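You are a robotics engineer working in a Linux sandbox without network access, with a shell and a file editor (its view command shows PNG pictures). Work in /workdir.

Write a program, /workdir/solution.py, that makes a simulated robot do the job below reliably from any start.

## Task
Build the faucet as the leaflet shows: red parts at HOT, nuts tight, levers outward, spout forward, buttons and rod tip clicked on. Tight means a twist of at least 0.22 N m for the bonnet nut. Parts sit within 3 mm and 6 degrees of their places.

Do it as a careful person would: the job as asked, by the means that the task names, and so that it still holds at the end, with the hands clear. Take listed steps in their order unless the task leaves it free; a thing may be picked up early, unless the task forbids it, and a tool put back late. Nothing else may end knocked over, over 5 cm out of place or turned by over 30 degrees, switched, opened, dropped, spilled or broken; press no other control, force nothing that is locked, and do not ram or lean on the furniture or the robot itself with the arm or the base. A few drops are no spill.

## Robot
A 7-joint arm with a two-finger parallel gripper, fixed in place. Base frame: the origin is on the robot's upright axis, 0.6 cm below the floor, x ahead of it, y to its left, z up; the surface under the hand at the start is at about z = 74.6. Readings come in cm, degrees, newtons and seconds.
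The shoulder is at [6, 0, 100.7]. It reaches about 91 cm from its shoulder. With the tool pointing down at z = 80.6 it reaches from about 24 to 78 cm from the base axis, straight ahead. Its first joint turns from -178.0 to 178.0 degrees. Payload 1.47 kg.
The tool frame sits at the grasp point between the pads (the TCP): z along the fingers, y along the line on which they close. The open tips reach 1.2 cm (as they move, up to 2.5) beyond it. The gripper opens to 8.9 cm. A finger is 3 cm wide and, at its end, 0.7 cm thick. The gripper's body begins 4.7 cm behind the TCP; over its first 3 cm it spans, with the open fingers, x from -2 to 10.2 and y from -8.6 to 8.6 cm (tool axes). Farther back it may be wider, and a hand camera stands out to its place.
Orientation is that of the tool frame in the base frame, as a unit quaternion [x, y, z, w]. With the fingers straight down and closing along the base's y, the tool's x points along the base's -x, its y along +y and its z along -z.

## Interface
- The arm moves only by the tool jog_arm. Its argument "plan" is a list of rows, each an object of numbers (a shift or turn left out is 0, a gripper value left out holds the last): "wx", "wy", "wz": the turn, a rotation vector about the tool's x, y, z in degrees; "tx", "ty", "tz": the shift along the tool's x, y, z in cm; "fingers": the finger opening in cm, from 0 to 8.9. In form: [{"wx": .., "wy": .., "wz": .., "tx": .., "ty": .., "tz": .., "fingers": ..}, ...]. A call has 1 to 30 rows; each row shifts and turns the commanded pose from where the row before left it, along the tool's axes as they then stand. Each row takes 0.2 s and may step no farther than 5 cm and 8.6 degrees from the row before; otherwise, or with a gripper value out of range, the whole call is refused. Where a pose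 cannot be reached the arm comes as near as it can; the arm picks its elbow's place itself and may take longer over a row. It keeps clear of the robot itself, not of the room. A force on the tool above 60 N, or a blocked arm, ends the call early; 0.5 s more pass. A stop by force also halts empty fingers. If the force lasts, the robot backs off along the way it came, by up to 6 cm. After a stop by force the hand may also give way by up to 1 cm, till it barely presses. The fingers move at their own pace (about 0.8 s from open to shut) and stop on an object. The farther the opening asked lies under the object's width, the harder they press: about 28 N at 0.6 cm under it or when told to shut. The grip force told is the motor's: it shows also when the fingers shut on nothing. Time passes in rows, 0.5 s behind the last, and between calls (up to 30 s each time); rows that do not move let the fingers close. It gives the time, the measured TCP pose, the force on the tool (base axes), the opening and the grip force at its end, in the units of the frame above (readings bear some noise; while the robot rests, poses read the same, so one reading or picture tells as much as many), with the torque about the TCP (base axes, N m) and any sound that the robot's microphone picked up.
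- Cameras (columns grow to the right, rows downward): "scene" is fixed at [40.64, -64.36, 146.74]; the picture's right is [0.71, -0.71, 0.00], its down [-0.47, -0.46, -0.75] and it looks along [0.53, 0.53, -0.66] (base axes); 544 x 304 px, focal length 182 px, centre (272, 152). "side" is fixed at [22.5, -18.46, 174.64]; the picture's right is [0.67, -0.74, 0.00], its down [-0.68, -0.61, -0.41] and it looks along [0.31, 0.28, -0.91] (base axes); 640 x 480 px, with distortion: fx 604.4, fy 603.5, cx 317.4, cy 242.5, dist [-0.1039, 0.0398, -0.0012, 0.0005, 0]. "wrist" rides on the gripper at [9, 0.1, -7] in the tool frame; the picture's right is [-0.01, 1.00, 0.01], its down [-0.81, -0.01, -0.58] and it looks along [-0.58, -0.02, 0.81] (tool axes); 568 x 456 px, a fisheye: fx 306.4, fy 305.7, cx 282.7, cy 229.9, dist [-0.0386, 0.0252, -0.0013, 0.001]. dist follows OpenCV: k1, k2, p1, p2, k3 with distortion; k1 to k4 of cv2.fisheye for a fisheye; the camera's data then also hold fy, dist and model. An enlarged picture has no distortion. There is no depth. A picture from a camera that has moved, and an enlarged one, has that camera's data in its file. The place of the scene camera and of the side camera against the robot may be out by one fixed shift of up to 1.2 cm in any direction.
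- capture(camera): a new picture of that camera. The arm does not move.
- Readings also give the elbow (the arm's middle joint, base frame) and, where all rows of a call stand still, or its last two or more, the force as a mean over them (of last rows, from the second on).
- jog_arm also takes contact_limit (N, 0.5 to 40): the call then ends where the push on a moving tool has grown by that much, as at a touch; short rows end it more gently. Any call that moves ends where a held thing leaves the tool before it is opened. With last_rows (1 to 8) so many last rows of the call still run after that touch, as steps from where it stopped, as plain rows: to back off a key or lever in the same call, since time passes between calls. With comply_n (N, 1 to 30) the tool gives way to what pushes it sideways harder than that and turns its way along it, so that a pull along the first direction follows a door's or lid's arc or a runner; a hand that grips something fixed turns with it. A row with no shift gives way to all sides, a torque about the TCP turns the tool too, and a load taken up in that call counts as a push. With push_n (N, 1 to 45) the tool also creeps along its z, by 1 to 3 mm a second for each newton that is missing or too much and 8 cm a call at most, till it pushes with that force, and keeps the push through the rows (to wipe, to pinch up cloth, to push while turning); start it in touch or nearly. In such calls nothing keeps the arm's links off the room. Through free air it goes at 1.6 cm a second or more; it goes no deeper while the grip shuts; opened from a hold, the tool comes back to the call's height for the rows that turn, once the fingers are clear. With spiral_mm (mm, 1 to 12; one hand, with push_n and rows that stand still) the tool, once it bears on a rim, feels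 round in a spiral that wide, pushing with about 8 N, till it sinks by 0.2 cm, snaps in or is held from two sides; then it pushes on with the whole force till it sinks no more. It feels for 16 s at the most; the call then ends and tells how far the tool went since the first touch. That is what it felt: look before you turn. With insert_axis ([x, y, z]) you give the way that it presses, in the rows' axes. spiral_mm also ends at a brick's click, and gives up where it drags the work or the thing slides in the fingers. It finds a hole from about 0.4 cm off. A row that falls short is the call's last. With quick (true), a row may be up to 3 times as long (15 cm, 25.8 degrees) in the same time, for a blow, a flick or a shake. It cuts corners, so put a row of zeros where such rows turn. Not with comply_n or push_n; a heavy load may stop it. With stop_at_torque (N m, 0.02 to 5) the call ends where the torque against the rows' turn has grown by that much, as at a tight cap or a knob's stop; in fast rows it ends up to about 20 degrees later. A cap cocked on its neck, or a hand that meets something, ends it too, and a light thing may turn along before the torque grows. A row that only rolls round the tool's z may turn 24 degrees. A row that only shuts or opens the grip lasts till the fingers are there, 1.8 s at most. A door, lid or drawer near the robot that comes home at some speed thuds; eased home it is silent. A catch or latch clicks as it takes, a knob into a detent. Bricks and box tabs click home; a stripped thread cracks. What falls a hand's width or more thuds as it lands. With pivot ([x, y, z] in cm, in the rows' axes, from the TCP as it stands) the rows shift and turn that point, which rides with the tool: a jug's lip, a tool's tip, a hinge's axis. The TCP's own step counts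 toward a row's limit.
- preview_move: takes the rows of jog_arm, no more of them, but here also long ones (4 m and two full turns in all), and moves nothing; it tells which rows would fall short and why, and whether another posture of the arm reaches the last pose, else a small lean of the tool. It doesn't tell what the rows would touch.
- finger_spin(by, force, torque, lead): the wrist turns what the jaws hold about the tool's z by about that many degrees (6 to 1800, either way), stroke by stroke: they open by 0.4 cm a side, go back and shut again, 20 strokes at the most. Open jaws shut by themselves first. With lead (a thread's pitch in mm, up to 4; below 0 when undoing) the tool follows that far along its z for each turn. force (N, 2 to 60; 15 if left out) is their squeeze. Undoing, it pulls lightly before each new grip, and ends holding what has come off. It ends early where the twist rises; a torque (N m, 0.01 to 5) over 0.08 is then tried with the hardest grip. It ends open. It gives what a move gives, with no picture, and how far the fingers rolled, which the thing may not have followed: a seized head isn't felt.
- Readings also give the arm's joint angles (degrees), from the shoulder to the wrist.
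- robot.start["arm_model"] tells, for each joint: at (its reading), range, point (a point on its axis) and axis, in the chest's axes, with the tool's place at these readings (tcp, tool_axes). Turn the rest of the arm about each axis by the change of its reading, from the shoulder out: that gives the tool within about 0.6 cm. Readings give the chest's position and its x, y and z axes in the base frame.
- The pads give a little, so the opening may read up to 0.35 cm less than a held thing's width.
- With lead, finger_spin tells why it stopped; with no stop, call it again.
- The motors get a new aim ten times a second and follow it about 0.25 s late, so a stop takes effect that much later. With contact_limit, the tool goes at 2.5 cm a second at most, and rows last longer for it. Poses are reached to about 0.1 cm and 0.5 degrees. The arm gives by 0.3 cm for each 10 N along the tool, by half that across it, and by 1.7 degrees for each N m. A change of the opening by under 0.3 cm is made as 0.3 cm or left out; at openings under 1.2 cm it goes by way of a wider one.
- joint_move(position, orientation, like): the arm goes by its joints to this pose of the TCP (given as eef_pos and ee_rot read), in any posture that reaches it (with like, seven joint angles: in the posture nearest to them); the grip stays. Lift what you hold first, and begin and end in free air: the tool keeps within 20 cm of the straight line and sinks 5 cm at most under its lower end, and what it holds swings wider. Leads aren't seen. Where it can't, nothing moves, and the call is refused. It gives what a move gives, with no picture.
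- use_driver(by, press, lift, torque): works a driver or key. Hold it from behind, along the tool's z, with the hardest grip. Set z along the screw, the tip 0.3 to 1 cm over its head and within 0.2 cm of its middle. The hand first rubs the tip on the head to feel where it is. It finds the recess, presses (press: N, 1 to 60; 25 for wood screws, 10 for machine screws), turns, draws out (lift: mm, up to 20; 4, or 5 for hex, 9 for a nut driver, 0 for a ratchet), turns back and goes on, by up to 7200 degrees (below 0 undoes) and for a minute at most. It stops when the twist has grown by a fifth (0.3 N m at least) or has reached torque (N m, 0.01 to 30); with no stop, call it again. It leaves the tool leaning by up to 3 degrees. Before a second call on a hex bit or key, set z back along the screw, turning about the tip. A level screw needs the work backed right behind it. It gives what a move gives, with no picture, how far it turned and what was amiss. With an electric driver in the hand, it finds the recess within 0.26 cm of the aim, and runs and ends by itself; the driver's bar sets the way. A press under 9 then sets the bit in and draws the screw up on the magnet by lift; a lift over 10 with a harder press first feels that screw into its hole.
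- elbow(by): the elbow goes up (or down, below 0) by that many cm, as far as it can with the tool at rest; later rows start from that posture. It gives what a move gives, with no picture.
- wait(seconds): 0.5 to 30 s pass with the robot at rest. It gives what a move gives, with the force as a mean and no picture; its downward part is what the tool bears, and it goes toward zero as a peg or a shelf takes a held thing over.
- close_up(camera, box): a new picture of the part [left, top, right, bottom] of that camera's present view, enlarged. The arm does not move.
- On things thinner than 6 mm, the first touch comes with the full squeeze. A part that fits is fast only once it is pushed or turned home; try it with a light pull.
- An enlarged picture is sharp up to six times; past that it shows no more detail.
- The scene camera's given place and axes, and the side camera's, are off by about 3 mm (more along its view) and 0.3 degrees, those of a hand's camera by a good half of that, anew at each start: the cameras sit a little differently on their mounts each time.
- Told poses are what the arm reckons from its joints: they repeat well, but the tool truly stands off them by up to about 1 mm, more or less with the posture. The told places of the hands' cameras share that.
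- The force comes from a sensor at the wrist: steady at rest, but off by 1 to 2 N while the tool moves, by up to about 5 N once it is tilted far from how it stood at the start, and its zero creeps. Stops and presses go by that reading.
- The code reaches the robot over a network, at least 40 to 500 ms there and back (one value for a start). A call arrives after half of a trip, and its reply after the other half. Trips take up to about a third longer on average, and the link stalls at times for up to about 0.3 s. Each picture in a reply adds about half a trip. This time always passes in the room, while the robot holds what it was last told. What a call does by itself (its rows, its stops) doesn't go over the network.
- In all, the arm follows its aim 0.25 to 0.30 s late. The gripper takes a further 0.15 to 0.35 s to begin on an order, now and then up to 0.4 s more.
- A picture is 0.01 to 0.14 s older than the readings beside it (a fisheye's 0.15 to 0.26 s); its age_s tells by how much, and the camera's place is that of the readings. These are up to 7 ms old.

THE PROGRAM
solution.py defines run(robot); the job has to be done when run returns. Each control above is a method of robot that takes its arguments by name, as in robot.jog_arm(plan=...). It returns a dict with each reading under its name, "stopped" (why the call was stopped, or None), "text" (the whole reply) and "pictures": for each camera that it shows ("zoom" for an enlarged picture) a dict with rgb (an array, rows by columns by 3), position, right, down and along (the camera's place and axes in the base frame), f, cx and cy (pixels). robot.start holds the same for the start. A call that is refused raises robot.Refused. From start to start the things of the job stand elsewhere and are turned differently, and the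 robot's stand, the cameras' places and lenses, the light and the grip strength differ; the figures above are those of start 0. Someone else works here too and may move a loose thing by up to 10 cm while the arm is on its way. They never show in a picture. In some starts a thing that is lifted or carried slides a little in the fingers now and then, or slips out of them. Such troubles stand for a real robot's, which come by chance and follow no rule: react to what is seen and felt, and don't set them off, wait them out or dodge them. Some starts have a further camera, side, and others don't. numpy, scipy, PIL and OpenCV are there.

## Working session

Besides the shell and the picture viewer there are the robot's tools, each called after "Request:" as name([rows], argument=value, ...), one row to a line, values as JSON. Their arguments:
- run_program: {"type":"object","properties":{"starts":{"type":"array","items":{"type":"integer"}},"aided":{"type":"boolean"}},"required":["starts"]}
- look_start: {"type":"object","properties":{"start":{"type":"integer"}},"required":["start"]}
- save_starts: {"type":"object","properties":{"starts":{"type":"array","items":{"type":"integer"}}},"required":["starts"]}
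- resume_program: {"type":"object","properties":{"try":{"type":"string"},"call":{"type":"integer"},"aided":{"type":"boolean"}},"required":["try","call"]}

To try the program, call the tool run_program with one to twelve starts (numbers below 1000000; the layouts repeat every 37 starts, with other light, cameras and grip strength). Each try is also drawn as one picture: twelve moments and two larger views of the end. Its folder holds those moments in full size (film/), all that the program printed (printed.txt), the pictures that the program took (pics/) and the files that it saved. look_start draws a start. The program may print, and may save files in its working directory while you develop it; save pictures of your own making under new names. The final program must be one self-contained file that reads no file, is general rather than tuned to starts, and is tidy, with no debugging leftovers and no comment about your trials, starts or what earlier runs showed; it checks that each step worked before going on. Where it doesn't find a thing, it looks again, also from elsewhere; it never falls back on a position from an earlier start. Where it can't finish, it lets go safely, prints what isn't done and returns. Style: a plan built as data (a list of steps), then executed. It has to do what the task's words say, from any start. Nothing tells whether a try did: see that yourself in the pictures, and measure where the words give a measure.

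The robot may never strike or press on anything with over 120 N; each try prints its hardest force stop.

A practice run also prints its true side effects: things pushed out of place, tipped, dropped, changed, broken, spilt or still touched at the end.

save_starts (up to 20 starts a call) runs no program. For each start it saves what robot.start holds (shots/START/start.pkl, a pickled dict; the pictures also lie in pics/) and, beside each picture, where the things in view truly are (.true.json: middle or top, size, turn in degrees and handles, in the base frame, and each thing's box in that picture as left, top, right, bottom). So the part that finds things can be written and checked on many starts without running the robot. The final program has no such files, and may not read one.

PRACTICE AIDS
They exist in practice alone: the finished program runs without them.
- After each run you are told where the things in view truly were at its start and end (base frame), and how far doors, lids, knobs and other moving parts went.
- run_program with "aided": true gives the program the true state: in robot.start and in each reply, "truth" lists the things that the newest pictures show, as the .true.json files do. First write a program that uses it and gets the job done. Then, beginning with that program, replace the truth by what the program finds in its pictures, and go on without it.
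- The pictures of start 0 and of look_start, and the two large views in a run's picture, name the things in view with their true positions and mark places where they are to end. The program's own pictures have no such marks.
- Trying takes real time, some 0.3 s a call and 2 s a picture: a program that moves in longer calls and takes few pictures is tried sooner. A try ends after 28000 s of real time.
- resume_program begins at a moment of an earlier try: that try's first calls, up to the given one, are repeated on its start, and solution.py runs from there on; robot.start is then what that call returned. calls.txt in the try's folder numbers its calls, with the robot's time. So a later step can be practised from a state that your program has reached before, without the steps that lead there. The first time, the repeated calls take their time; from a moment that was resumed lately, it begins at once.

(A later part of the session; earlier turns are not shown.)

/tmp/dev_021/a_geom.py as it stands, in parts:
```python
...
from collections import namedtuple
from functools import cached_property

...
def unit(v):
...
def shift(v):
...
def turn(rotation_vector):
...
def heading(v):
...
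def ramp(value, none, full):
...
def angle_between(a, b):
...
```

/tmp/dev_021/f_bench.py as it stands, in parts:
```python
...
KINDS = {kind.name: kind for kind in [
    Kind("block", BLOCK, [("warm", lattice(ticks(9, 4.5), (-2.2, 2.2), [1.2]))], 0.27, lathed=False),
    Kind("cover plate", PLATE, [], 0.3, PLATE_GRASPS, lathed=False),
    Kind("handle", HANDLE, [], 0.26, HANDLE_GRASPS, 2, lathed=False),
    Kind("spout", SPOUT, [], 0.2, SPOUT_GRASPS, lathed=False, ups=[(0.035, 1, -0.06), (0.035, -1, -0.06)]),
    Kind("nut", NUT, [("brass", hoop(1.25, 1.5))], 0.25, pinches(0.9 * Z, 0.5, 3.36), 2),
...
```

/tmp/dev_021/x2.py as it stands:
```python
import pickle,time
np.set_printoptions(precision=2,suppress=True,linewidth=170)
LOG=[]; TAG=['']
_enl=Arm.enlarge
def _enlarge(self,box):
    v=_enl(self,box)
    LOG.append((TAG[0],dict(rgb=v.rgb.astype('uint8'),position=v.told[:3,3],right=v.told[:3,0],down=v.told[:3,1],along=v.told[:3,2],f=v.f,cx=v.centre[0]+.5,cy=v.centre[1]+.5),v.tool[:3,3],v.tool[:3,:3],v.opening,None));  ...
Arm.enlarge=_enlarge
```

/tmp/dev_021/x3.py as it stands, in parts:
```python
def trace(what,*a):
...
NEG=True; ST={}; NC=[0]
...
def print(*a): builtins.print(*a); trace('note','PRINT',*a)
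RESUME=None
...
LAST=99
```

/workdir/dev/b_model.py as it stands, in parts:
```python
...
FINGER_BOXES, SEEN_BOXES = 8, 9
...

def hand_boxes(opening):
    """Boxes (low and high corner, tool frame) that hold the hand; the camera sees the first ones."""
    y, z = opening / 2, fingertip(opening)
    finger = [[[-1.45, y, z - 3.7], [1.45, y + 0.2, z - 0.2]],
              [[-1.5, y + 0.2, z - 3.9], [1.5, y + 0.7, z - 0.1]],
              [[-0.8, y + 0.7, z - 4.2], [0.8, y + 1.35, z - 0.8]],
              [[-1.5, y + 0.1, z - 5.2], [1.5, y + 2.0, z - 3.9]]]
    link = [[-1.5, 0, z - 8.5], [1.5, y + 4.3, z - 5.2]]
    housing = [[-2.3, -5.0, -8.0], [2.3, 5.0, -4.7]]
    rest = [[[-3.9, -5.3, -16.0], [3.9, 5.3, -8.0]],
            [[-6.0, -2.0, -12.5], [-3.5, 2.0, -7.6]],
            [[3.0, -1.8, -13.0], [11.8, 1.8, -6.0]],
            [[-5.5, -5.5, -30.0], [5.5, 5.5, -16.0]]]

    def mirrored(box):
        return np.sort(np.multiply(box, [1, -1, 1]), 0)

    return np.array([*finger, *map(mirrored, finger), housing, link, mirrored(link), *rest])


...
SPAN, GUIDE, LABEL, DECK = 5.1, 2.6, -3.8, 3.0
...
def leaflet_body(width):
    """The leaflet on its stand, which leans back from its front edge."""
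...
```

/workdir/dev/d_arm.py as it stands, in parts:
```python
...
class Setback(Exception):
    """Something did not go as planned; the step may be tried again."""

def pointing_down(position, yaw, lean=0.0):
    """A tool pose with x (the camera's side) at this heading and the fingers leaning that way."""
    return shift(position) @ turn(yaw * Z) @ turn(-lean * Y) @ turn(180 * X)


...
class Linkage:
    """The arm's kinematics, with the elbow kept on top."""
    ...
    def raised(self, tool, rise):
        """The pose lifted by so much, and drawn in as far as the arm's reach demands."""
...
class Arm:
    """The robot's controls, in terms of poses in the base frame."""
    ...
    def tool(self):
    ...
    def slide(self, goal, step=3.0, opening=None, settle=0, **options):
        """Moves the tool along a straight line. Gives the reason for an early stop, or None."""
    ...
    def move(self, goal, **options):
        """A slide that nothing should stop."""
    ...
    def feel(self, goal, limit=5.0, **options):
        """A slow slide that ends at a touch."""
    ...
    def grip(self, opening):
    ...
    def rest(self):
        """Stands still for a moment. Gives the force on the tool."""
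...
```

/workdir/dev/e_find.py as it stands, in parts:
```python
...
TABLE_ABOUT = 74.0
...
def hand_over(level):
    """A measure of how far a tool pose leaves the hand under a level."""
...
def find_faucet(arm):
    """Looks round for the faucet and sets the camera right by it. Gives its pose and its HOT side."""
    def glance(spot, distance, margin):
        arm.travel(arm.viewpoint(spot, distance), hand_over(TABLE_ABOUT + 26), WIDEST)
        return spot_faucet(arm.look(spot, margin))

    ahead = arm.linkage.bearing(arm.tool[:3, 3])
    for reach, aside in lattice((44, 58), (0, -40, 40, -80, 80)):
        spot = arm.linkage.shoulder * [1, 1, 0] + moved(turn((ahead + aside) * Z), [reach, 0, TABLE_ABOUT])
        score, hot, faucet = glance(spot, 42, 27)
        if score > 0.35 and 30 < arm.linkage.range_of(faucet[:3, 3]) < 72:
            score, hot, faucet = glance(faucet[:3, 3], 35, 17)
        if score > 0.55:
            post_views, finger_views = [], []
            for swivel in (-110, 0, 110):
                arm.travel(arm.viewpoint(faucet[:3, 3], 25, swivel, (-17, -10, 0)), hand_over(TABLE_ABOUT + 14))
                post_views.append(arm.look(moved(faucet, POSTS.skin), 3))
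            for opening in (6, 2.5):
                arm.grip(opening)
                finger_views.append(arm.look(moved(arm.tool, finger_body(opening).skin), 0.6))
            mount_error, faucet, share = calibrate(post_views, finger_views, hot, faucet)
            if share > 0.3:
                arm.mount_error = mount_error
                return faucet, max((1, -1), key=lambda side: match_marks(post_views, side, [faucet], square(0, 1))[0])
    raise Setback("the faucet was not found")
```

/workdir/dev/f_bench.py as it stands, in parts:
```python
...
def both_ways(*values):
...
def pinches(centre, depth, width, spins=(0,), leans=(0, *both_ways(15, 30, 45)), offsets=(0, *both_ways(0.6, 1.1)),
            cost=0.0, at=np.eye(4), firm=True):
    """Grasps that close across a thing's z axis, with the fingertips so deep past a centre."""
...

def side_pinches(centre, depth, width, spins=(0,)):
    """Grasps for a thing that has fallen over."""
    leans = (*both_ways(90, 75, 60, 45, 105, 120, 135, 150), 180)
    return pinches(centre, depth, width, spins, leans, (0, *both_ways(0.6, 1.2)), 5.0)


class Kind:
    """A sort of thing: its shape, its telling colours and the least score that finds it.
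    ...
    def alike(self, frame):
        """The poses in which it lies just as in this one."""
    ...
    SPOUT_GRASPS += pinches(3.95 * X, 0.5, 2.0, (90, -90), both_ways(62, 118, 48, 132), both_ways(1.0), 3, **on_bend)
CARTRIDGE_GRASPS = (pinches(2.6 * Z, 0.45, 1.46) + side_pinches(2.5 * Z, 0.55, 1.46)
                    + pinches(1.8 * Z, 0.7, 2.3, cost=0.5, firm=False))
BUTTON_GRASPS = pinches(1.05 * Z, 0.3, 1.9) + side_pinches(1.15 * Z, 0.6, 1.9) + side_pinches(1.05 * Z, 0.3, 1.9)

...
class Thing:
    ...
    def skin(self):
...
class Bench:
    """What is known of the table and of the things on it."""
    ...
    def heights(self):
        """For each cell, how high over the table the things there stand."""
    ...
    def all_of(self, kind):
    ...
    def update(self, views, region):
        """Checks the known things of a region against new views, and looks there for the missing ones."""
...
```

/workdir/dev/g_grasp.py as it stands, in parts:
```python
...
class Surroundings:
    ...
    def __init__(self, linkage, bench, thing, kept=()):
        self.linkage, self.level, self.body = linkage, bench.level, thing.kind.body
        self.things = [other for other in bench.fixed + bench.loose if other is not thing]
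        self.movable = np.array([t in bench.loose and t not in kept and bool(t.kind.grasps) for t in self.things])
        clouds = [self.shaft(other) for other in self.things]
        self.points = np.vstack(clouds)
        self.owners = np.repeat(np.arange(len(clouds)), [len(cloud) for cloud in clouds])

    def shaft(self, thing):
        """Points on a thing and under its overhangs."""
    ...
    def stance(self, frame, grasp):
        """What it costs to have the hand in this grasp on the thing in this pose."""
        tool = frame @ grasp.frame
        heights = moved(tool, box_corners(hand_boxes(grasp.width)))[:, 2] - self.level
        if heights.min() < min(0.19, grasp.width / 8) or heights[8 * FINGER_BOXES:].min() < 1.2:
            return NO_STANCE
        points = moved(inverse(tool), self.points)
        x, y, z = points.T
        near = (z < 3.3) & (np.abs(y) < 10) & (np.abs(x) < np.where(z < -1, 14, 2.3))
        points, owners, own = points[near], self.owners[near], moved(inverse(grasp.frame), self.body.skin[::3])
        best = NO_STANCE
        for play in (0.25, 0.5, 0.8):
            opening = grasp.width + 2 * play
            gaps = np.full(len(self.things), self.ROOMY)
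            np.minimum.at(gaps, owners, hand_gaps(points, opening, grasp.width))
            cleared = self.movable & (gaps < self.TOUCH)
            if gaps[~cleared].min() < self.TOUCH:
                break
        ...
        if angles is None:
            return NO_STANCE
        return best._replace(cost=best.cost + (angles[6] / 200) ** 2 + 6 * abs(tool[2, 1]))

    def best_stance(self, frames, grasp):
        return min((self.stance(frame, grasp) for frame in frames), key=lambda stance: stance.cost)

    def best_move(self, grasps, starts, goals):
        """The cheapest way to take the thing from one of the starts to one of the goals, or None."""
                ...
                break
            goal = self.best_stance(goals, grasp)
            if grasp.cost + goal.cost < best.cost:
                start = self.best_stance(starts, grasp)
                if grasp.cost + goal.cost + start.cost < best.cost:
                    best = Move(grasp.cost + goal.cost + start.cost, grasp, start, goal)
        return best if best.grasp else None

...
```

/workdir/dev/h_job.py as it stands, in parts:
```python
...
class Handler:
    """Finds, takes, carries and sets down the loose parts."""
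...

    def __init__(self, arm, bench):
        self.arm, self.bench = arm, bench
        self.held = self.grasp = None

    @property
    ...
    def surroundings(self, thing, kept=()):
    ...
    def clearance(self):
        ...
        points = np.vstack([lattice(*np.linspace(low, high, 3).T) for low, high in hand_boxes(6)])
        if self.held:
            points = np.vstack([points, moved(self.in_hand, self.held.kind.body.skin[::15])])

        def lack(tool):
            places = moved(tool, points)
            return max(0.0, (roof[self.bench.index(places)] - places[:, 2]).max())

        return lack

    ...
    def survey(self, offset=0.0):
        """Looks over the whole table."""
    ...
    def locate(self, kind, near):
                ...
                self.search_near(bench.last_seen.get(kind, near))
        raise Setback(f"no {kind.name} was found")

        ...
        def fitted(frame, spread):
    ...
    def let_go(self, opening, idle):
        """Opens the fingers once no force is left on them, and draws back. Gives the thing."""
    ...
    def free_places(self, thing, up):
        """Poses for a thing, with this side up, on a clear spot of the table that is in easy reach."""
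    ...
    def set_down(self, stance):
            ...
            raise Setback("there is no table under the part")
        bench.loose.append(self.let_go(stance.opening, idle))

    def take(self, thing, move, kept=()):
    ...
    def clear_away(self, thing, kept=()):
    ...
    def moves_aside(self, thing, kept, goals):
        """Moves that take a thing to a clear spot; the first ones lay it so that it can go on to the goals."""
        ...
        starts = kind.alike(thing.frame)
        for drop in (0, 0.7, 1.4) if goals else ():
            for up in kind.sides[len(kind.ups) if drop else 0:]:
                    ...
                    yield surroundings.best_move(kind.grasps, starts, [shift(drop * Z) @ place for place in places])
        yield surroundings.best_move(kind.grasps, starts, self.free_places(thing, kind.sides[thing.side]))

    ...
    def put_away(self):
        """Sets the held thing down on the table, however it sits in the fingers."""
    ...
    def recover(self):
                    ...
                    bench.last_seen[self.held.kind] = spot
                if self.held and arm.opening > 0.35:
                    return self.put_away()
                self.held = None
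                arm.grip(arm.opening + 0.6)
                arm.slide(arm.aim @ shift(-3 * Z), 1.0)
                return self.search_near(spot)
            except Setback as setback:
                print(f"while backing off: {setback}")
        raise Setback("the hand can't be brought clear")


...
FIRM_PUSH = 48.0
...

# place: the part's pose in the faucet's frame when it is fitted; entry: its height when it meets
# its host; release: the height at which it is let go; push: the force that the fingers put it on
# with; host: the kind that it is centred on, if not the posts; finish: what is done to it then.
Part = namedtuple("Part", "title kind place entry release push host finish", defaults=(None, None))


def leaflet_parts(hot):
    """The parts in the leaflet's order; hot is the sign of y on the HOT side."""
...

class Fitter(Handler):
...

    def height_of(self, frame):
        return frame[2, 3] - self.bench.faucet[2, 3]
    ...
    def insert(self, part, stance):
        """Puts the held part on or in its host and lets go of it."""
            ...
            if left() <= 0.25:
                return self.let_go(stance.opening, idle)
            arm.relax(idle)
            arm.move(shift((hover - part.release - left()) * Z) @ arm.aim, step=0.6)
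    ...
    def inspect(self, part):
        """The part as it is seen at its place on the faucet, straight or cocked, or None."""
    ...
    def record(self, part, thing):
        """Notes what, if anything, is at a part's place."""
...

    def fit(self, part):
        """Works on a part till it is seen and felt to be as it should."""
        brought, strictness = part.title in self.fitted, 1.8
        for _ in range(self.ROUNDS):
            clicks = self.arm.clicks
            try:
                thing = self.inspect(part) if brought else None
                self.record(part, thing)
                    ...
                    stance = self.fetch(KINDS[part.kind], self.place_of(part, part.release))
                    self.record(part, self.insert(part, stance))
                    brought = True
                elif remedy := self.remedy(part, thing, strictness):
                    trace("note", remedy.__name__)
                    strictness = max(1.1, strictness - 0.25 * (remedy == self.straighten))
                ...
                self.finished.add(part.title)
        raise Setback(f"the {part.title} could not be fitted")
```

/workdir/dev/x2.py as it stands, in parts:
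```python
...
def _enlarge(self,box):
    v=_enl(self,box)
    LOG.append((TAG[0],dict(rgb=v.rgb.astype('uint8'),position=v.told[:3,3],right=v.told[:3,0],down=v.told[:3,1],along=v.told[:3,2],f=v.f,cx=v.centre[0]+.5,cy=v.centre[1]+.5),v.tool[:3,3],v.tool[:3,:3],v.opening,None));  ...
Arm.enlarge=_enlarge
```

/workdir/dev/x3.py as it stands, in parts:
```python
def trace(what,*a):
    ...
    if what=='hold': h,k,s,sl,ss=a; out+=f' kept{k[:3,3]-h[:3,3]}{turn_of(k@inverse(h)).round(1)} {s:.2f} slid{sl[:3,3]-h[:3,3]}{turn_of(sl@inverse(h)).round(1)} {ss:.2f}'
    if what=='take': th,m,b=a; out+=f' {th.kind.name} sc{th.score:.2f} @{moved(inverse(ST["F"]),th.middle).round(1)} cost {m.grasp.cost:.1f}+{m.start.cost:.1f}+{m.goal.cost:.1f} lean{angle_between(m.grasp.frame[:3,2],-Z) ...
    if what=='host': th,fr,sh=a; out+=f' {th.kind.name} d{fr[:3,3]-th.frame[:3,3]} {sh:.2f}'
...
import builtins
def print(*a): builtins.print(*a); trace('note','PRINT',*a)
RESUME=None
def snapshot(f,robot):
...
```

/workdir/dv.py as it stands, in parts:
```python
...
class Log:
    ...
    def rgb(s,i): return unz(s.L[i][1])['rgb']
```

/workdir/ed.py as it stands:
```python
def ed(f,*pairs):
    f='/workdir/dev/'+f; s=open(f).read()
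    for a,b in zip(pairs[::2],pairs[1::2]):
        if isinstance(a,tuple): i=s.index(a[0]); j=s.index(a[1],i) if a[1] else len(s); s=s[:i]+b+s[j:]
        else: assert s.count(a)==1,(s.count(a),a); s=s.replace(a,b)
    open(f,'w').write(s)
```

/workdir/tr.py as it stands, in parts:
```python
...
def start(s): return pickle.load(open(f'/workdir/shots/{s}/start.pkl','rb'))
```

```bash
cd /workdir && ./py - <<'E'
from ed import ed
ed('d_arm.py','''def pointing_down(''','''class Impasse(Exception):
    """The job can't be finished."""


def pointing_down(''')
ed('e_find.py','raise Setback("the faucet was not found")','raise Impasse("the faucet was not found")')
ed('h_job.py',
'''    def __init__(self, arm, bench):
        self.arm, self.bench = arm, bench
        self.held = self.grasp = None
''','''    def __init__(self, arm):
        self.arm = arm
        self.bench = self.held = self.grasp = None
''',
'raise Setback(f"no {kind.name} was found")','raise Impasse(f"no {kind.name} was found")',
'''raise Setback("the hand can't be brought clear")''','''raise Impasse("the hand can't be brought clear")

    def stand_clear(self):
        """Lowers whatever is still held till it bears, lets go, and lifts the hand away."""
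        arm = self.arm
        if self.held and arm.opening > 0.35:
            arm.feel(shift((self.bench.level - arm.tool[2, 3]) * Z) @ arm.aim, 3.0)
            arm.grip(arm.opening + 1.0)
        self.held = None
        level = self.bench.level if self.bench else TABLE_ABOUT
        arm.move(arm.linkage.raised(arm.aim, hand_over(level + 30)(arm.aim)))''',
'''        bench.loose.append(self.let_go(stance.opening, idle))
''','''        if self.held.side >= len(self.held.kind.ups):
            bench.upset.add(self.held.kind)
        bench.loose.append(self.let_go(stance.opening, idle))
''',
'''                if self.held:
                    bench.upset.add(self.held.kind)
                    bench.last_seen[self.held.kind] = spot
                if self.held and arm.opening > 0.35:
                    return self.put_away()
''','''                if self.held and arm.opening > 0.35:
                    return self.put_away()
                if self.held:
                    bench.upset.add(self.held.kind)
                    bench.last_seen[self.held.kind] = spot
''',
('def leaflet_parts','    def height_of'),'''SIDES = [("HOT", "red", SPAN), ("COLD", "blue", -SPAN)]
PARTS = [
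    Part("cover plate", "cover plate", shift([0, 0, 0]), 5.2, 0.0, 10),
    *[Part(f"{side} seat", "seat", shift([0, y, 1.2]), 4.2, 3.6, 6) for side, _, y in SIDES],
    *[Part(f"{side} cartridge", f"{colour} cartridge", shift([0, y, 2.6]), 4.2, 2.6, FIRM_PUSH)
      for side, colour, y in SIDES],
    *[Part(f"{side} bonnet nut", "nut", shift([0, y, 3.4]), 6.1, 4.0, 6, finish="tighten") for side, _, y in SIDES],
    Part("lift rod", "rod", shift([GUIDE, 0, 0]), 1.8, 0.0, 6),
    Part("rod tip", "rod tip", shift([GUIDE, 0, 6.2]), 7.2, 6.35, 6, "rod", "click"),
    Part("spout ring", "ring", shift([0, 0, 1.8]), 5.2, 3.4, 6),
    Part("spout", "spout", shift([0, 0, 2.7]), 5.2, 2.7, 12),
    *[Part(f"{side} handle", "handle", shift([0, y, 1.9]) @ turn(np.sign(y) * 90 * Z), 5.0, 1.9, 14, "nut")
      for side, _, y in SIDES],
    *[Part(f"{side} button", f"{colour} button", shift([0, y, 7.5]), 8.2, 7.65, 8, "handle", "click")
      for side, colour, y in SIDES],
]


class Fitter(Handler):
    """Fits the parts to the faucet."""

    ROUNDS = 14

    def __init__(self, arm):
        super().__init__(arm)
        self.hot = None
        self.fitted, self.finished = {}, set()

    def look_over(self):
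        faucet, self.hot = find_faucet(self.arm)
        self.bench = Bench(faucet)
        self.survey()

    def place_of(self, part, height=None):
        rise, mirror = 0 if height is None else height - part.place[2, 3], np.diag([1, self.hot, 1, 1])
        return shift(rise * Z) @ self.bench.faucet @ mirror @ part.place @ mirror

''',
"# place: the part's pose in the faucet's frame when it is fitted; entry: its height when it meets\n# its host; release: the height at which it is let go; push: the force that the fingers put it on\n# with; host: the kind that it is centred on, if not the posts; finish: what is done to it then.",
"# place: the fitted part's pose in the faucet's frame, with HOT at +y; entry: its height when it meets\n# its host; release: the height at which it is let go; push: the force that the fingers put it on\n# with; host: the kind that it is centred on, if not the posts; finish: what is done to it then.",
'defaults=(None, None))\n\n\n','defaults=(None, None))\n',
'''                return self.let_go(stance.opening, idle)
            arm.relax''','''                return self.record(part, self.let_go(stance.opening, idle))
            arm.relax''',
'''                    self.record(part, self.insert(part, stance))
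                    brought = True
''','''                    brought = True
                    self.insert(part, stance)
''',
('        raise Setback(f"the {part.title} could not be fitted")',None),'''        raise Impasse(f"the {part.title} could not be fitted")


# ---------------------------------------------------------------- the plan

Step = namedtuple("Step", "title action arguments")

PLAN = [
    Step("find the faucet and its parts", Fitter.look_over, ()),
    *[Step(f"fit the {part.title}", Fitter.fit, (part,)) for part in PARTS],
    *[Step(f"check that the {part.title} still stands right", Fitter.fit, (part,))
      for part in PARTS if part.kind in ("rod tip", "spout", "handle")],
]


def run(robot):
    fitter, to_do = Fitter(Arm(robot)), list(PLAN)
    try:
        while to_do:
            to_do[0].action(fitter, *to_do[0].arguments)
            to_do.pop(0)
    except (Setback, Impasse) as trouble:
        print(f"Stopped: {trouble}.")
    try:
        fitter.stand_clear()
    except Setback as setback:
        print(f"The hand may not be clear: {setback}.")
    print(f"Not done: {'; '.join(step.title for step in to_do)}." if to_do else "The faucet is built.")
''')
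ed('x3.py',('RESUME=None',None),'''RESUME=None; LAST=99; DROP=0
def snapshot(f):
    b=f.bench; a=f.arm
    return dict(t=a.state['time_s'],leaf=[(t.frame,t.kind.body.solids[0][0].core[1]*2) for t in b.fixed if t.kind.name=='leaflet'],fitted={k:(t.kind.name,t.frame.copy()) for k,t in f.fitted.items()},loose=[(t.kind.name,t.frame.copy()) for t in b.loose],table=np.packbits(b.table),mount=a.mount,aim=a.aim.copy(),upset=[k.name for k in b.upset])
_pick=Handler.pick; DROPPED=set()
def _p(self,thing,move):
    _pick(self,thing,move); a=self.arm
    rng=np.random.default_rng(int(a.state['time_s']*10))
    if TAG[0] not in DROPPED:
        DROPPED.add(TAG[0])
        if rng.random()<DROP:
            a.move(a.linkage.raised(a.aim,7)); d=unit((self.bench.faucet[:3,3]+8*self.bench.faucet[:3,0]-a.tool[:3,3])*[1,1,0])
            try: a.slide(shift(8*d)@a.aim,step=rng.uniform(2.5,4.5),opening=a.opening+2,settle=3)
            except Setback: pass
            a.move(a.linkage.raised(a.aim,3)); a.grip(0); raise Setback('TEST DROP')
Handler.pick=_p
def run(robot):
  t0=time.time(); first=1
  try:
    if RESUME:
        R,first=RESUME; ST.update(R); S=R['snaps'][first]
        class Stub: start=R['start']
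        arm=Arm(Stub); arm.robot=robot; arm.state=robot.start if 'eef_pos' in robot.start else robot.wait(seconds=.5); arm.aim=S['aim']; arm.mounts=[S['mount']]*50; arm.mount_error=R['fix']
        f=Fitter(arm); f.hot=R['hot']; b=f.bench=Bench(R['F']); n=len(b.cells); b.table=np.unpackbits(S['table'])[:n*n].reshape(n,n)>0; b.upset={KINDS[k] for k in S['upset']}
        f.fitted={t:Thing(KINDS[k],fr) for t,(k,fr) in S['fitted'].items()}; f.finished=set(f.fitted)
        b.fixed+=[Thing(Kind('leaflet',leaflet_body(w)),fr) for fr,w in S['leaf']]+list(f.fitted.values()); b.loose=[Thing(KINDS[k],fr) for k,fr in S['loose']]
    else:
        ST['start']={**robot.start,'pictures':{'wrist':{**robot.start['pictures']['wrist'],'rgb':np.zeros((456,568,1),'uint8')}}}; ST['snaps']={}
        arm=Arm(robot); f=Fitter(arm); TAG[0]='survey'; f.look_over(); F=f.bench.faucet; ST.update(F=F,hot=f.hot,fix=arm.mount_error)
        trace('note','faucet',F[:3,3],heading(F[:3,0]),f.hot,' '.join(f'{t.kind.name[:7]} {t.score:.2f}' for t in f.bench.loose))
    for k,st in list(enumerate(PLAN))[first:LAST]:
        part=st.arguments[0]; TAG[0]=st.title; arm.rest(); trace('note','=====',k,part.title if k<16 else 'final',arm.state['time_s'],round(time.time()-t0),round(time.process_time())); ST['snaps'][k]=snapshot(f)
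        if NEG and k<16: f.inspect(part)
        f.fit(part)
    arm.rest(); ST['snaps'][k+1]=snapshot(f); f.stand_clear(); print('done')
  except (Setback,Impasse) as e: print('FAILED',e); f.stand_clear()
  finally: pickle.dump(LOG,open('log.pkl','wb')); pickle.dump(ST,open('info.pkl','wb'))
''')
ed('x2.py',"rgb=v.rgb.astype('uint8')","rgb=cv2.imencode('.jpg',v.rgb,[1,97])[1]")
ed('x3.py',"def print(*a): builtins.print(*a); trace","def print(*a): 'TEST' in a[0] or builtins.print(*a); trace","sc{th.score:.2f} @","sc{th.score:.2f} s{th.side} @")
E
cat > /tmp/t6.py <<'E'
from dv import *
import tr
def setup(s):
    F,L,tab,lf=pickle.load(open(f'/tmp/bench{s}.pkl','rb'))
    B=Bench(F); B.table=tab; B.fixed+=[Thing(Kind('leaflet',leaflet_body(w)),f) for w,f in lf]
    B.loose=[Thing(KINDS[n],f) for n,f,_ in L]
    class A: linkage=Linkage(tr.start(s))
    H=Fitter(A); H.bench=B; H.hot=1; return H,B,F
def d(m): return '-' if not m else f"{m.cost:.0f}l{angle_between(m.grasp.frame[:3,2],-Z):.0f}"
if __name__=='__main__':
  for s in map(int,sys.argv[1:]):
    H,B,F=setup(s); rng=np.random.default_rng(s)
    for p in PARTS:
        k=KINDS[p.kind]; t=B.all_of(k)[0]; goals=k.alike(H.place_of(p,p.release)); out=[]; t0=time.time()
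        for i,up in enumerate([None,*k.sides[len(k.ups):]]):
            if i: t.frame=H.free_places(t,up)[rng.integers(12)]
            m=H.surroundings(t).best_move(k.firm_grasps,k.alike(t.frame),goals)
            if m: out.append(d(m))
            else:
                m=next(filter(None,H.moves_aside(t,(),goals)),None); out.append('aside:'+d(m)+(f'>s{Thing(k,m.goal.frame).side} z{Thing(k,m.goal.frame).skin[:,2].min()-B.level:.1f}' if m else ''))
        print(p.title,out,f'{time.time()-t0:.0f}s')
        B.loose.remove(t); t.frame=H.place_of(p); H.record(p,t)
E
./py /tmp/t6.py 4
```

```text
cover plate ['4l0'] 0s
HOT seat ['2l0', '12l90'] 2s
COLD seat ['2l0', '12l90'] 2s
HOT cartridge ['0l0', '3l15', 'aside:-'] 11s
COLD cartridge ['0l0', '3l15', 'aside:6l45>s1 z0.0'] 4s
HOT bonnet nut ['0l0', '4l30', 'aside:10l120>s1 z0.7'] 13s
COLD bonnet nut ['0l0', '3l30', 'aside:10l120>s1 z0.7'] 12s
lift rod ['0l0', '9l90'] 2s
rod tip ['0l0', '5l45', 'aside:8l120>s1 z0.7'] 18s
spout ring ['4l0', 'aside:7l90>s1 z0.0'] 7s
spout ['aside:1l90>s0 z0.0'] 0s
HOT handle ['2l15', 'aside:8l60>s0 z0.0', '17l45', 'aside:8l120>s3 z0.0'] 3s
COLD handle ['5l15', 'aside:5l90>s1 z0.0', 'aside:8l60>s0 z0.0', 'aside:7l120>s1 z0.0'] 1s
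HOT button ['2l0', '11l90', 'aside:10l120>s1 z1.4'] 25s
COLD button ['3l15', '11l90', 'aside:10l120>s1 z1.4'] 24s
```

```bash
cd /workdir && ./py - <<'E'
from ed import ed
ed('h_job.py',('        for drop in (0, 0.7, 1.4) if goals','        yield surroundings.best_move(kind.grasps, starts, self.free_places(thing, kind.sides[thing.side]))'),
'''        for side, up in enumerate(kind.sides if goals else ()):
            onward = [surroundings.best_move(kind.firm_grasps, [place], goals) for place in self.free_places(thing, up)]
            onward = sorted(filter(None, onward), key=lambda move: move.cost)
            for rise in (0, 0.7, 1.4) if side >= len(kind.ups) else [0]:
                for move in onward:
                    yield surroundings.best_move(kind.grasps, starts, [shift(rise * Z) @ move.start.frame])
''')
ed('g_grasp.py','''        return best._replace(cost=best.cost + (angles[6] / 200) ** 2 + 6 * abs(tool[2, 1]))

    def best_stance(self, frames, grasp):
        return min((self.stance(frame, grasp) for frame in frames), key=lambda stance: stance.cost)
''','''        return best._replace(cost=best.cost + (angles[6] / 200) ** 2 + 6 * abs(tool[2, 1]) + 5 * ramp(headroom, 4, 1.2))

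    def best_stance(self, frames, grasp):
        key = np.array([*frames, grasp.frame]).tobytes()
        if key not in self._stances:
            self._stances[key] = min((self.stance(frame, grasp) for frame in frames), key=lambda stance: stance.cost)
        return self._stances[key]
''','''        if heights.min() < min(0.19, grasp.width / 8) or heights[8 * FINGER_BOXES:].min() < 1.2:''','''        headroom = heights[8 * FINGER_BOXES:].min()
        if heights.min() < min(0.19, grasp.width / 8) or headroom < 1.2:''',
'''for cloud in clouds])
''','''for cloud in clouds])
        self._stances = {}
''',
'''            goal = self.best_stance(goals, grasp)
            if grasp.cost + goal.cost < best.cost:
                start = self.best_stance(starts, grasp)
''','''            start = self.best_stance(starts, grasp)
            if grasp.cost + start.cost < best.cost:
                goal = self.best_stance(goals, grasp)
''')
ed('b_model.py','def hand_boxes(opening):','@lru_cache(256)\ndef hand_boxes(opening):')
ed('a_geom.py','import cached_property','import cached_property, lru_cache')
ed('f_bench.py','def side_pinches(centre, depth, width, spins=(0,)):','def side_pinches(centre, depth, width, spins=(0,), firm=True):',
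'both_ways(0.6, 1.2)), 5.0)','both_ways(0.6, 1.2)), 5.0, firm=firm)',
('CARTRIDGE_GRASPS =','BUTTON_GRASPS ='),'''CARTRIDGE_GRASPS = (pinches(2.6 * Z, 0.45, 1.46) + side_pinches(2.5 * Z, 0.55, 1.46) + side_pinches(2.4 * Z, 0.3, 1.46)
                    + pinches(1.8 * Z, 0.7, 2.3, cost=0.5, firm=False) + side_pinches(1.8 * Z, 0.5, 2.3, firm=False))
''')
E
cat > /tmp/t7.py <<'E'
exec(open('/tmp/t6.py').read().split('if __name__')[0])
H,B,F=setup(4); B.loose=[]
for p in PARTS[:13]: H.record(p,Thing(KINDS[p.kind],H.place_of(p)))
p=PARTS[13]; k=KINDS[p.kind]; goals=k.alike(H.place_of(p,p.release))
for x in (10,7.4,3,0,-3,-6.6,-8,-10,-12):
    o=[]
    for y in (0,2.5,5,9,12,14):
        if abs(x-.4)<6.9+(y==9) and y<11: o.append('#'); continue
        t=Thing(k,F@shift([x,y,-3])); o.append(d(H.surroundings(t).best_move(k.firm_grasps,k.alike(t.frame),goals)))
    print(x,*o)
E
./py /tmp/t6.py 4 & ./py /tmp/t7.py > /tmp/o7; wait; cat /tmp/o7
```

```text
cover plate ['4l0'] 0s
HOT seat ['2l0', '14l90'] 1s
COLD seat ['2l0', '15l90'] 1s
HOT cartridge ['0l0', '8l15', 'aside:11l105>s1 z0.0'] 1s
COLD cartridge ['0l0', '8l15', 'aside:5l90>s1 z0.0'] 1s
HOT bonnet nut ['0l0', '4l45', 'aside:17l120>s1 z0.7'] 2s
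COLD bonnet nut ['0l0', '4l45', 'aside:17l120>s1 z0.7'] 2s
lift rod ['0l0', '9l90'] 0s
rod tip ['0l0', '6l45', 'aside:15l120>s1 z0.7'] 4s
spout ring ['4l0', 'aside:7l90>s1 z0.0'] 3s
spout ['aside:1l90>s0 z0.0'] 1s
HOT handle ['2l15', 'aside:14l60>s0 z0.0', '22l45', 'aside:14l150>s2 z0.0'] 4s
COLD handle ['5l15', 'aside:14l60>s0 z0.0', 'aside:14l60>s0 z0.0', 'aside:11l120>s1 z0.0'] 3s
HOT button ['2l0', '11l90', 'aside:17l120>s1 z1.4'] 4s
COLD button ['3l15', '13l90', 'aside:17l120>s1 z1.4'] 4s
10 3l0 2l0 2l0 2l0 2l0 2l0
7.4 4l15 4l15 7l0 # 3l0 2l0
3 # # # # 8l15 4l15
0 # # # # 21l60 5l15
-3 # # # # 8l15 4l15
-6.6 - - - # 3l15 2l0
-8 21l60 21l60 8l15 3l0 2l0 2l0
-10 20l60 10l30 4l15 2l0 2l0 2l0
-12 7l15 5l15 3l15 2l0 2l0 2l0
```

```bash
cd /workdir && ./py - <<'E'
from ed import ed
ed('h_job.py','''    def fit(self, part):''','''    def make_room(self, part):
        """Clears away the loose parts that would be hard to get at under this one."""
        kind = KINDS[part.kind]
        overhang = cKDTree(Thing(kind, self.place_of(part)).skin[:, :2])
        for thing in list(self.bench.loose):
            under = overhang.query(thing.skin[:, :2])[0].min() < 1.5
            if under and thing.kind.grasps and thing.kind is not kind and thing in self.bench.loose:
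                self.clear_away(thing)

    def fit(self, part):''',
'''        for _ in range(self.ROUNDS):
            clicks = self.arm.clicks
            try:
''','''        for attempt in range(self.ROUNDS):
            clicks = self.arm.clicks
            try:
                if attempt == 0:
                    self.make_room(part)
''')
E
echo "DROP=0.55" > dev/x5.py; ./build.sh dev/x2.py dev/x3.py dev/x5.py && python3 -c "import solution"; (for i in $(seq 60); do echo $(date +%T) $(free -m | awk '/Mem/{print $3}') $(ps -eo rss,comm --sort=-rss | sed -n 2,4p); sleep 15; done > /tmp/mem.txt 2>&1 &)
```

```text
(no output)
```

Request:
run_program(starts=[0,2,3,5,6])

```text
start 0: the program ran to its end; ended at 697 s after 559 calls; force stops 0; side effects: none; picture: runs/022_start0/film.png
truly, at the start (base frame, cm): cover plate middle [38.0, 8.5, 75.5], turned -82.0 degrees; valve seat middle [29.9, 18.7, 75.3], turned -37.0 degrees; hot cartridge middle [49.2, -2.5, 77.0], turned -77.0 degrees; faucet handle middle [60.7, 11.8, 77.8], turned 87.0 degrees; valve seat middle [42.2, 38.9, 75.3], turned -45.0 degrees; cold cartridge middle [30.3, -1.2, 77.0], turned 158.0 degrees; faucet handle middle [57.3, 25.5, 77.8], turned 98.0 degrees; spout ring middle [53.3, 40.6, 75.1], turned -180.0 degrees; spout middle [58.0, -23.7, 76.4], turned 55.0 degrees; lift rod middle [60.3, -13.9, 79.4], turned -73.0 degrees; bonnet nut middle [55.0, -11.7, 75.4], turned 31.0 degrees; hot index button middle [49.5, 35.7, 75.4], turned -88.0 degrees; bonnet nut middle [46.2, -15.9, 75.4], turned 176.0 degrees; cold index button middle [34.2, -5.5, 75.4], turned -28.0 degrees; lift rod tip middle [41.9, -7.5, 75.5], turned -19.0 degrees
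truly, at the end (base frame, cm): 
while backing off: the camera can't be brought there
while backing off: the camera can't be brought there
while backing off: the camera can't be brought there
while backing off: the camera can't be brought there
FAILED the hand can't be brought clear

start 2: the program ran to its end; ended at 1228 s after 1135 calls; force stops 0; side effects: none; picture: runs/022_start2/film.png
truly, at the start (base frame, cm): cover plate middle [26.0, 38.4, 73.9], turned -61.0 degrees; valve seat middle [15.0, 51.0, 73.7], turned -1.0 degrees; hot cartridge middle [53.2, 52.8, 75.4], turned -156.0 degrees; faucet handle middle [20.0, 78.3, 76.2], turned 160.0 degrees; valve seat middle [6.6, 55.9, 73.7], turned 130.0 degrees; cold cartridge middle [40.2, 55.0, 75.4], turned -10.0 degrees; faucet handle middle [33.8, 64.5, 76.2], turned 17.0 degrees; spout ring middle [8.9, 50.6, 73.5], turned 74.0 degrees; spout middle [60.0, 26.3, 74.3], turned 20.0 degrees; lift rod middle [56.0, 36.0, 77.8], turned 108.0 degrees; bonnet nut middle [40.3, 25.0, 73.8], turned -178.0 degrees; hot index button middle [48.1, 22.7, 73.8], turned -19.0 degrees; bonnet nut middle [43.4, 28.8, 73.8], turned -29.0 degrees; cold index button middle [35.8, 20.0, 73.8], turned -103.0 degrees; lift rod tip middle [0.0, 59.0, 73.9], turned -1.0 degrees; parts block middle [51.6, 37.1, 74.9], turned -19.0 degrees
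truly, at the end (base frame, cm): cover plate middle [25.7, 39.7, 73.9], turned -39.0 degrees; valve seat middle [15.0, 51.0, 73.7], turned -1.0 degrees; hot cartridge middle [53.2, 52.8, 75.4], turned -156.0 degrees; faucet handle middle [20.0, 78.3, 76.2], turned 160.0 degrees; valve seat middle [6.6, 55.9, 73.7], turned 130.0 degrees; cold cartridge middle [40.2, 55.0, 75.4], turned -10.0 degrees; faucet handle middle [33.8, 64.5, 76.2], turned 17.0 degrees; spout ring middle [8.9, 50.6, 73.5], turned 74.0 degrees; spout middle [60.0, 26.3, 74.3], turned 20.0 degrees; lift rod middle [56.0, 36.0, 77.8], turned 108.0 degrees; bonnet nut middle [40.3, 25.0, 73.8], turned -178.0 degrees; hot index button middle [48.1, 22.7, 73.8], turned -19.0 degrees; bonnet nut middle [43.4, 28.8, 73.8], turned -29.0 degrees; cold index button middle [35.8, 20.0, 73.8], turned -103.0 degrees; lift rod tip middle [0.0, 59.0, 73.9], turned -1.0 degrees
cover plate: the fingers can't get at the cover plate
cover plate: the fingers can't get at the cover plate
cover plate: the fingers can't get at the cover plate
cover plate: the fingers can't get at the cover plate
cover plate: the fingers can't get at the cover plate
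cover plate: the fingers can't get at the cover plate
cover plate: the fingers can't get at the cover plate
cover plate: the fingers can't get at the cover plate
cover plate: the fingers can't get at the cover plate
cover plate: the fingers can't get at the cover plate
cover plate: the fingers can't get at the cover plate
cover plate: the fingers can't get at the cover plate
cover plate: the fingers can't get at the cover plate
FAILED the cover plate could not be fitted

start 3: the program ran to its end; ended at 2433 s after 1925 calls; force stops 0; side effects: fa button1 on the floor; picture: runs/022_start3/film.png
truly, at the start (base frame, cm): cover plate middle [31.5, 0.1, 74.6], turned -88.0 degrees; valve seat middle [35.0, -21.0, 74.4], turned 82.0 degrees; hot cartridge middle [40.9, -25.1, 76.1], turned 81.0 degrees; faucet handle middle [54.5, 20.6, 76.8], turned 115.0 degrees; valve seat middle [32.7, -13.9, 74.4], turned -13.0 degrees; cold cartridge middle [44.0, -11.5, 76.1], turned -100.0 degrees; faucet handle middle [60.5, 0.5, 76.8], turned -116.0 degrees; spout ring middle [55.9, 32.4, 74.1], turned 15.0 degrees; spout middle [49.4, -27.8, 75.3], turned 78.0 degrees; lift rod middle [55.0, -15.5, 78.5], turned -129.0 degrees; bonnet nut middle [33.3, -25.6, 74.5], turned -8.0 degrees; hot index button middle [31.0, 22.1, 74.5], turned -103.0 degrees; bonnet nut middle [38.0, 15.8, 74.5], turned -107.0 degrees; cold index button middle [27.8, -22.2, 74.5], turned -167.0 degrees; lift rod tip middle [44.7, 24.0, 74.6], turned 93.0 degrees; parts block middle [56.3, -15.3, 75.6], turned -101.0 degrees
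truly, at the end (base frame, cm): cover plate middle [45.4, 0.1, 77.6], turned -90.0 degrees; valve seat middle [44.7, 5.2, 78.6], turned 80.0 degrees; hot cartridge middle [44.7, 5.3, 81.7], turned -74.0 degrees; faucet handle middle [44.7, -7.4, 81.7], turned -91.0 degrees; valve seat middle [44.7, -4.9, 78.6], turned -3.0 degrees; cold cartridge middle [44.8, -4.9, 81.7], turned -10.0 degrees; faucet handle middle [44.8, 7.9, 81.7], turned 89.0 degrees; spout ring middle [44.7, 0.1, 78.9], turned 10.0 degrees; spout middle [40.7, 0.2, 85.5], turned -90.0 degrees; lift rod middle [47.4, 0.2, 80.3], turned -101.0 degrees; bonnet nut middle [44.7, -4.9, 80.9], turned 131.0 degrees; hot index button middle [44.8, 5.4, 85.0], turned -103.0 degrees; bonnet nut middle [44.7, 5.3, 80.9], turned -109.0 degrees; cold index button middle [-41.9, -43.9, 0.5], turned -28.0 degrees; lift rod tip middle [47.6, 0.2, 83.8], turned 93.0 degrees; parts block middle [57.6, -15.5, 75.6], turned -102.0 degrees
lift rod: the fingers can't get at the rod
lift rod: the fingers missed the rod
lift rod: the fingers missed the rod
lift rod: the fingers missed the rod
lift rod: the fingers met something on the way to the rod
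lift rod: it has slid too far in the fingers
lift rod: the arm can't get there
lift rod: the part slipped out of the fingers
spout: it has slid too far in the fingers
COLD handle: the handle is no longer where it was
while backing off: the camera can't be brought there
while backing off: the camera can't be brought there
while backing off: the camera can't be brought there
while backing off: the camera can't be brought there
FAILED the hand can't be brought clear

start 5: the program ran to its end; ended at 2590 s after 1927 calls; force stops 0; side effects: none; picture: runs/022_start5/film.png
truly, at the start (base frame, cm): cover plate middle [18.2, 36.7, 75.6], turned -77.0 degrees; valve seat middle [44.3, 26.3, 75.4], turned 65.0 degrees; hot cartridge middle [42.1, 52.7, 77.0], turned 129.0 degrees; faucet handle middle [6.9, 62.6, 77.8], turned -127.0 degrees; valve seat middle [36.7, 54.7, 75.4], turned -144.0 degrees; cold cartridge middle [44.5, 8.8, 77.0], turned -161.0 degrees; faucet handle middle [24.0, 65.9, 77.8], turned 115.0 degrees; spout ring middle [27.4, 31.3, 75.1], turned -89.0 degrees; spout middle [79.5, 37.9, 76.0], turned 5.0 degrees; lift rod middle [59.2, 25.2, 79.5], turned -4.0 degrees; bonnet nut middle [25.9, 51.8, 75.5], turned -97.0 degrees; hot index button middle [45.2, 16.0, 75.5], turned -20.0 degrees; bonnet nut middle [11.8, 51.1, 75.5], turned 17.0 degrees; cold index button middle [11.9, 75.6, 75.5], turned -128.0 degrees; lift rod tip middle [45.7, 32.8, 75.6], turned 61.0 degrees; parts block middle [60.7, 27.4, 76.5], turned -77.0 degrees
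truly, at the end (base frame, cm): cover plate middle [36.6, 42.7, 78.6], turned -39.0 degrees; valve seat middle [40.2, 39.0, 79.6], turned 84.0 degrees; hot cartridge middle [32.3, 45.4, 82.7], turned -158.0 degrees; faucet handle middle [6.9, 62.6, 77.8], turned -127.0 degrees; valve seat middle [32.3, 45.4, 79.6], turned -101.0 degrees; cold cartridge middle [40.2, 39.0, 82.7], turned 35.0 degrees; faucet handle middle [24.0, 65.9, 77.8], turned 115.0 degrees; spout ring middle [27.4, 31.3, 75.1], turned -89.0 degrees; spout middle [79.5, 37.9, 76.0], turned 5.0 degrees; lift rod middle [37.9, 44.2, 81.3], turned -71.0 degrees; bonnet nut middle [32.3, 45.4, 81.9], turned 123.0 degrees; hot index button middle [45.2, 16.0, 75.5], turned -20.0 degrees; bonnet nut middle [40.2, 39.0, 81.9], turned 3.0 degrees; cold index button middle [11.9, 75.6, 75.5], turned -128.0 degrees; lift rod tip middle [45.7, 32.9, 75.6], turned 64.0 degrees; leaflet middle [56.6, 65.0, 87.6], turned -46.0 degrees
lift rod: the fingers can't get at the rod
lift rod: the fingers can't get at the rod
lift rod: the fingers can't get at the rod
lift rod: the fingers can't get at the rod
lift rod: the fingers can't get at the rod
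lift rod: the rod is no longer where it was
lift rod: the fingers missed the rod
lift rod: the rod is no longer where it was
lift rod: the fingers can't get at the rod
lift rod: the rod is no longer where it was
lift rod: the fingers met something on the way to the rod
lift rod: the fingers can't get at the rod
FAILED the lift rod could not be fitted

start 6: the program ran to its end; ended at 1841 s after 1354 calls; force stops 1, the hardest at 60 N; side effects: none; picture: runs/022_start6/film.png
truly, at the start (base frame, cm): cover plate middle [41.3, 21.3, 74.3], turned 105.0 degrees; valve seat middle [24.1, 44.8, 74.1], turned -30.0 degrees; hot cartridge middle [65.3, 35.0, 75.8], turned -87.0 degrees; faucet handle middle [36.4, 64.0, 76.6], turned 50.0 degrees; valve seat middle [54.2, 10.4, 74.1], turned -88.0 degrees; cold cartridge middle [55.5, 51.8, 75.8], turned -41.0 degrees; faucet handle middle [17.4, 53.9, 76.6], turned 166.0 degrees; spout ring middle [55.6, 46.8, 73.9], turned -50.0 degrees; spout middle [75.6, 15.2, 74.8], turned -64.0 degrees; lift rod middle [79.1, 21.9, 78.2], turned 34.0 degrees; bonnet nut middle [51.1, 50.0, 74.3], turned -19.0 degrees; hot index button middle [56.8, 4.3, 74.2], turned -150.0 degrees; bonnet nut middle [60.5, 9.0, 74.3], turned -133.0 degrees; cold index button middle [38.1, 52.5, 74.2], turned -38.0 degrees; lift rod tip middle [61.7, 48.1, 74.4], turned -143.0 degrees
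truly, at the end (base frame, cm): cover plate middle [48.1, 34.2, 77.3], turned -49.0 degrees; valve seat middle [44.3, 37.7, 78.3], turned -62.0 degrees; hot cartridge middle [44.4, 37.6, 81.5], turned 72.0 degrees; faucet handle middle [36.4, 64.0, 76.6], turned 50.0 degrees; valve seat middle [50.8, 29.8, 78.3], turned -69.0 degrees; cold cartridge middle [50.9, 29.8, 81.5], turned -46.0 degrees; faucet handle middle [17.4, 53.9, 76.6], turned 166.0 degrees; spout ring middle [55.6, 46.8, 73.9], turned -50.0 degrees; spout middle [75.6, 15.2, 74.8], turned -64.0 degrees; lift rod middle [70.9, 26.6, 73.8], turned 60.0 degrees; bonnet nut middle [44.3, 37.6, 80.6], turned -40.0 degrees; hot index button middle [56.8, 4.3, 74.2], turned -150.0 degrees; bonnet nut middle [50.9, 29.8, 80.7], turned -132.0 degrees; cold index button middle [38.1, 52.5, 74.2], turned -38.0 degrees; lift rod tip middle [61.7, 48.1, 74.4], turned -143.0 degrees
HOT cartridge: the red cartridge has slipped
lift rod: the fingers met something on the way to the rod
lift rod: the arm was stopped (stopped in row 3: the force on the tool passed its limit at 60 N (the readings are from after the stop); the commanded pose is now the measured one)
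lift rod: the part slipped out of the fingers
lift rod: the fingers can't get at the rod
lift rod: the fingers can't get at the rod
lift rod: the fingers can't get at the rod
lift rod: the fingers can't get at the rod
lift rod: the fingers can't get at the rod
lift rod: the fingers can't get at the rod
lift rod: the fingers can't get at the rod
lift rod: the fingers can't get at the rod
lift rod: the fingers can't get at the rod
lift rod: the fingers can't get at the rod
FAILED the lift rod could not be fitted
```

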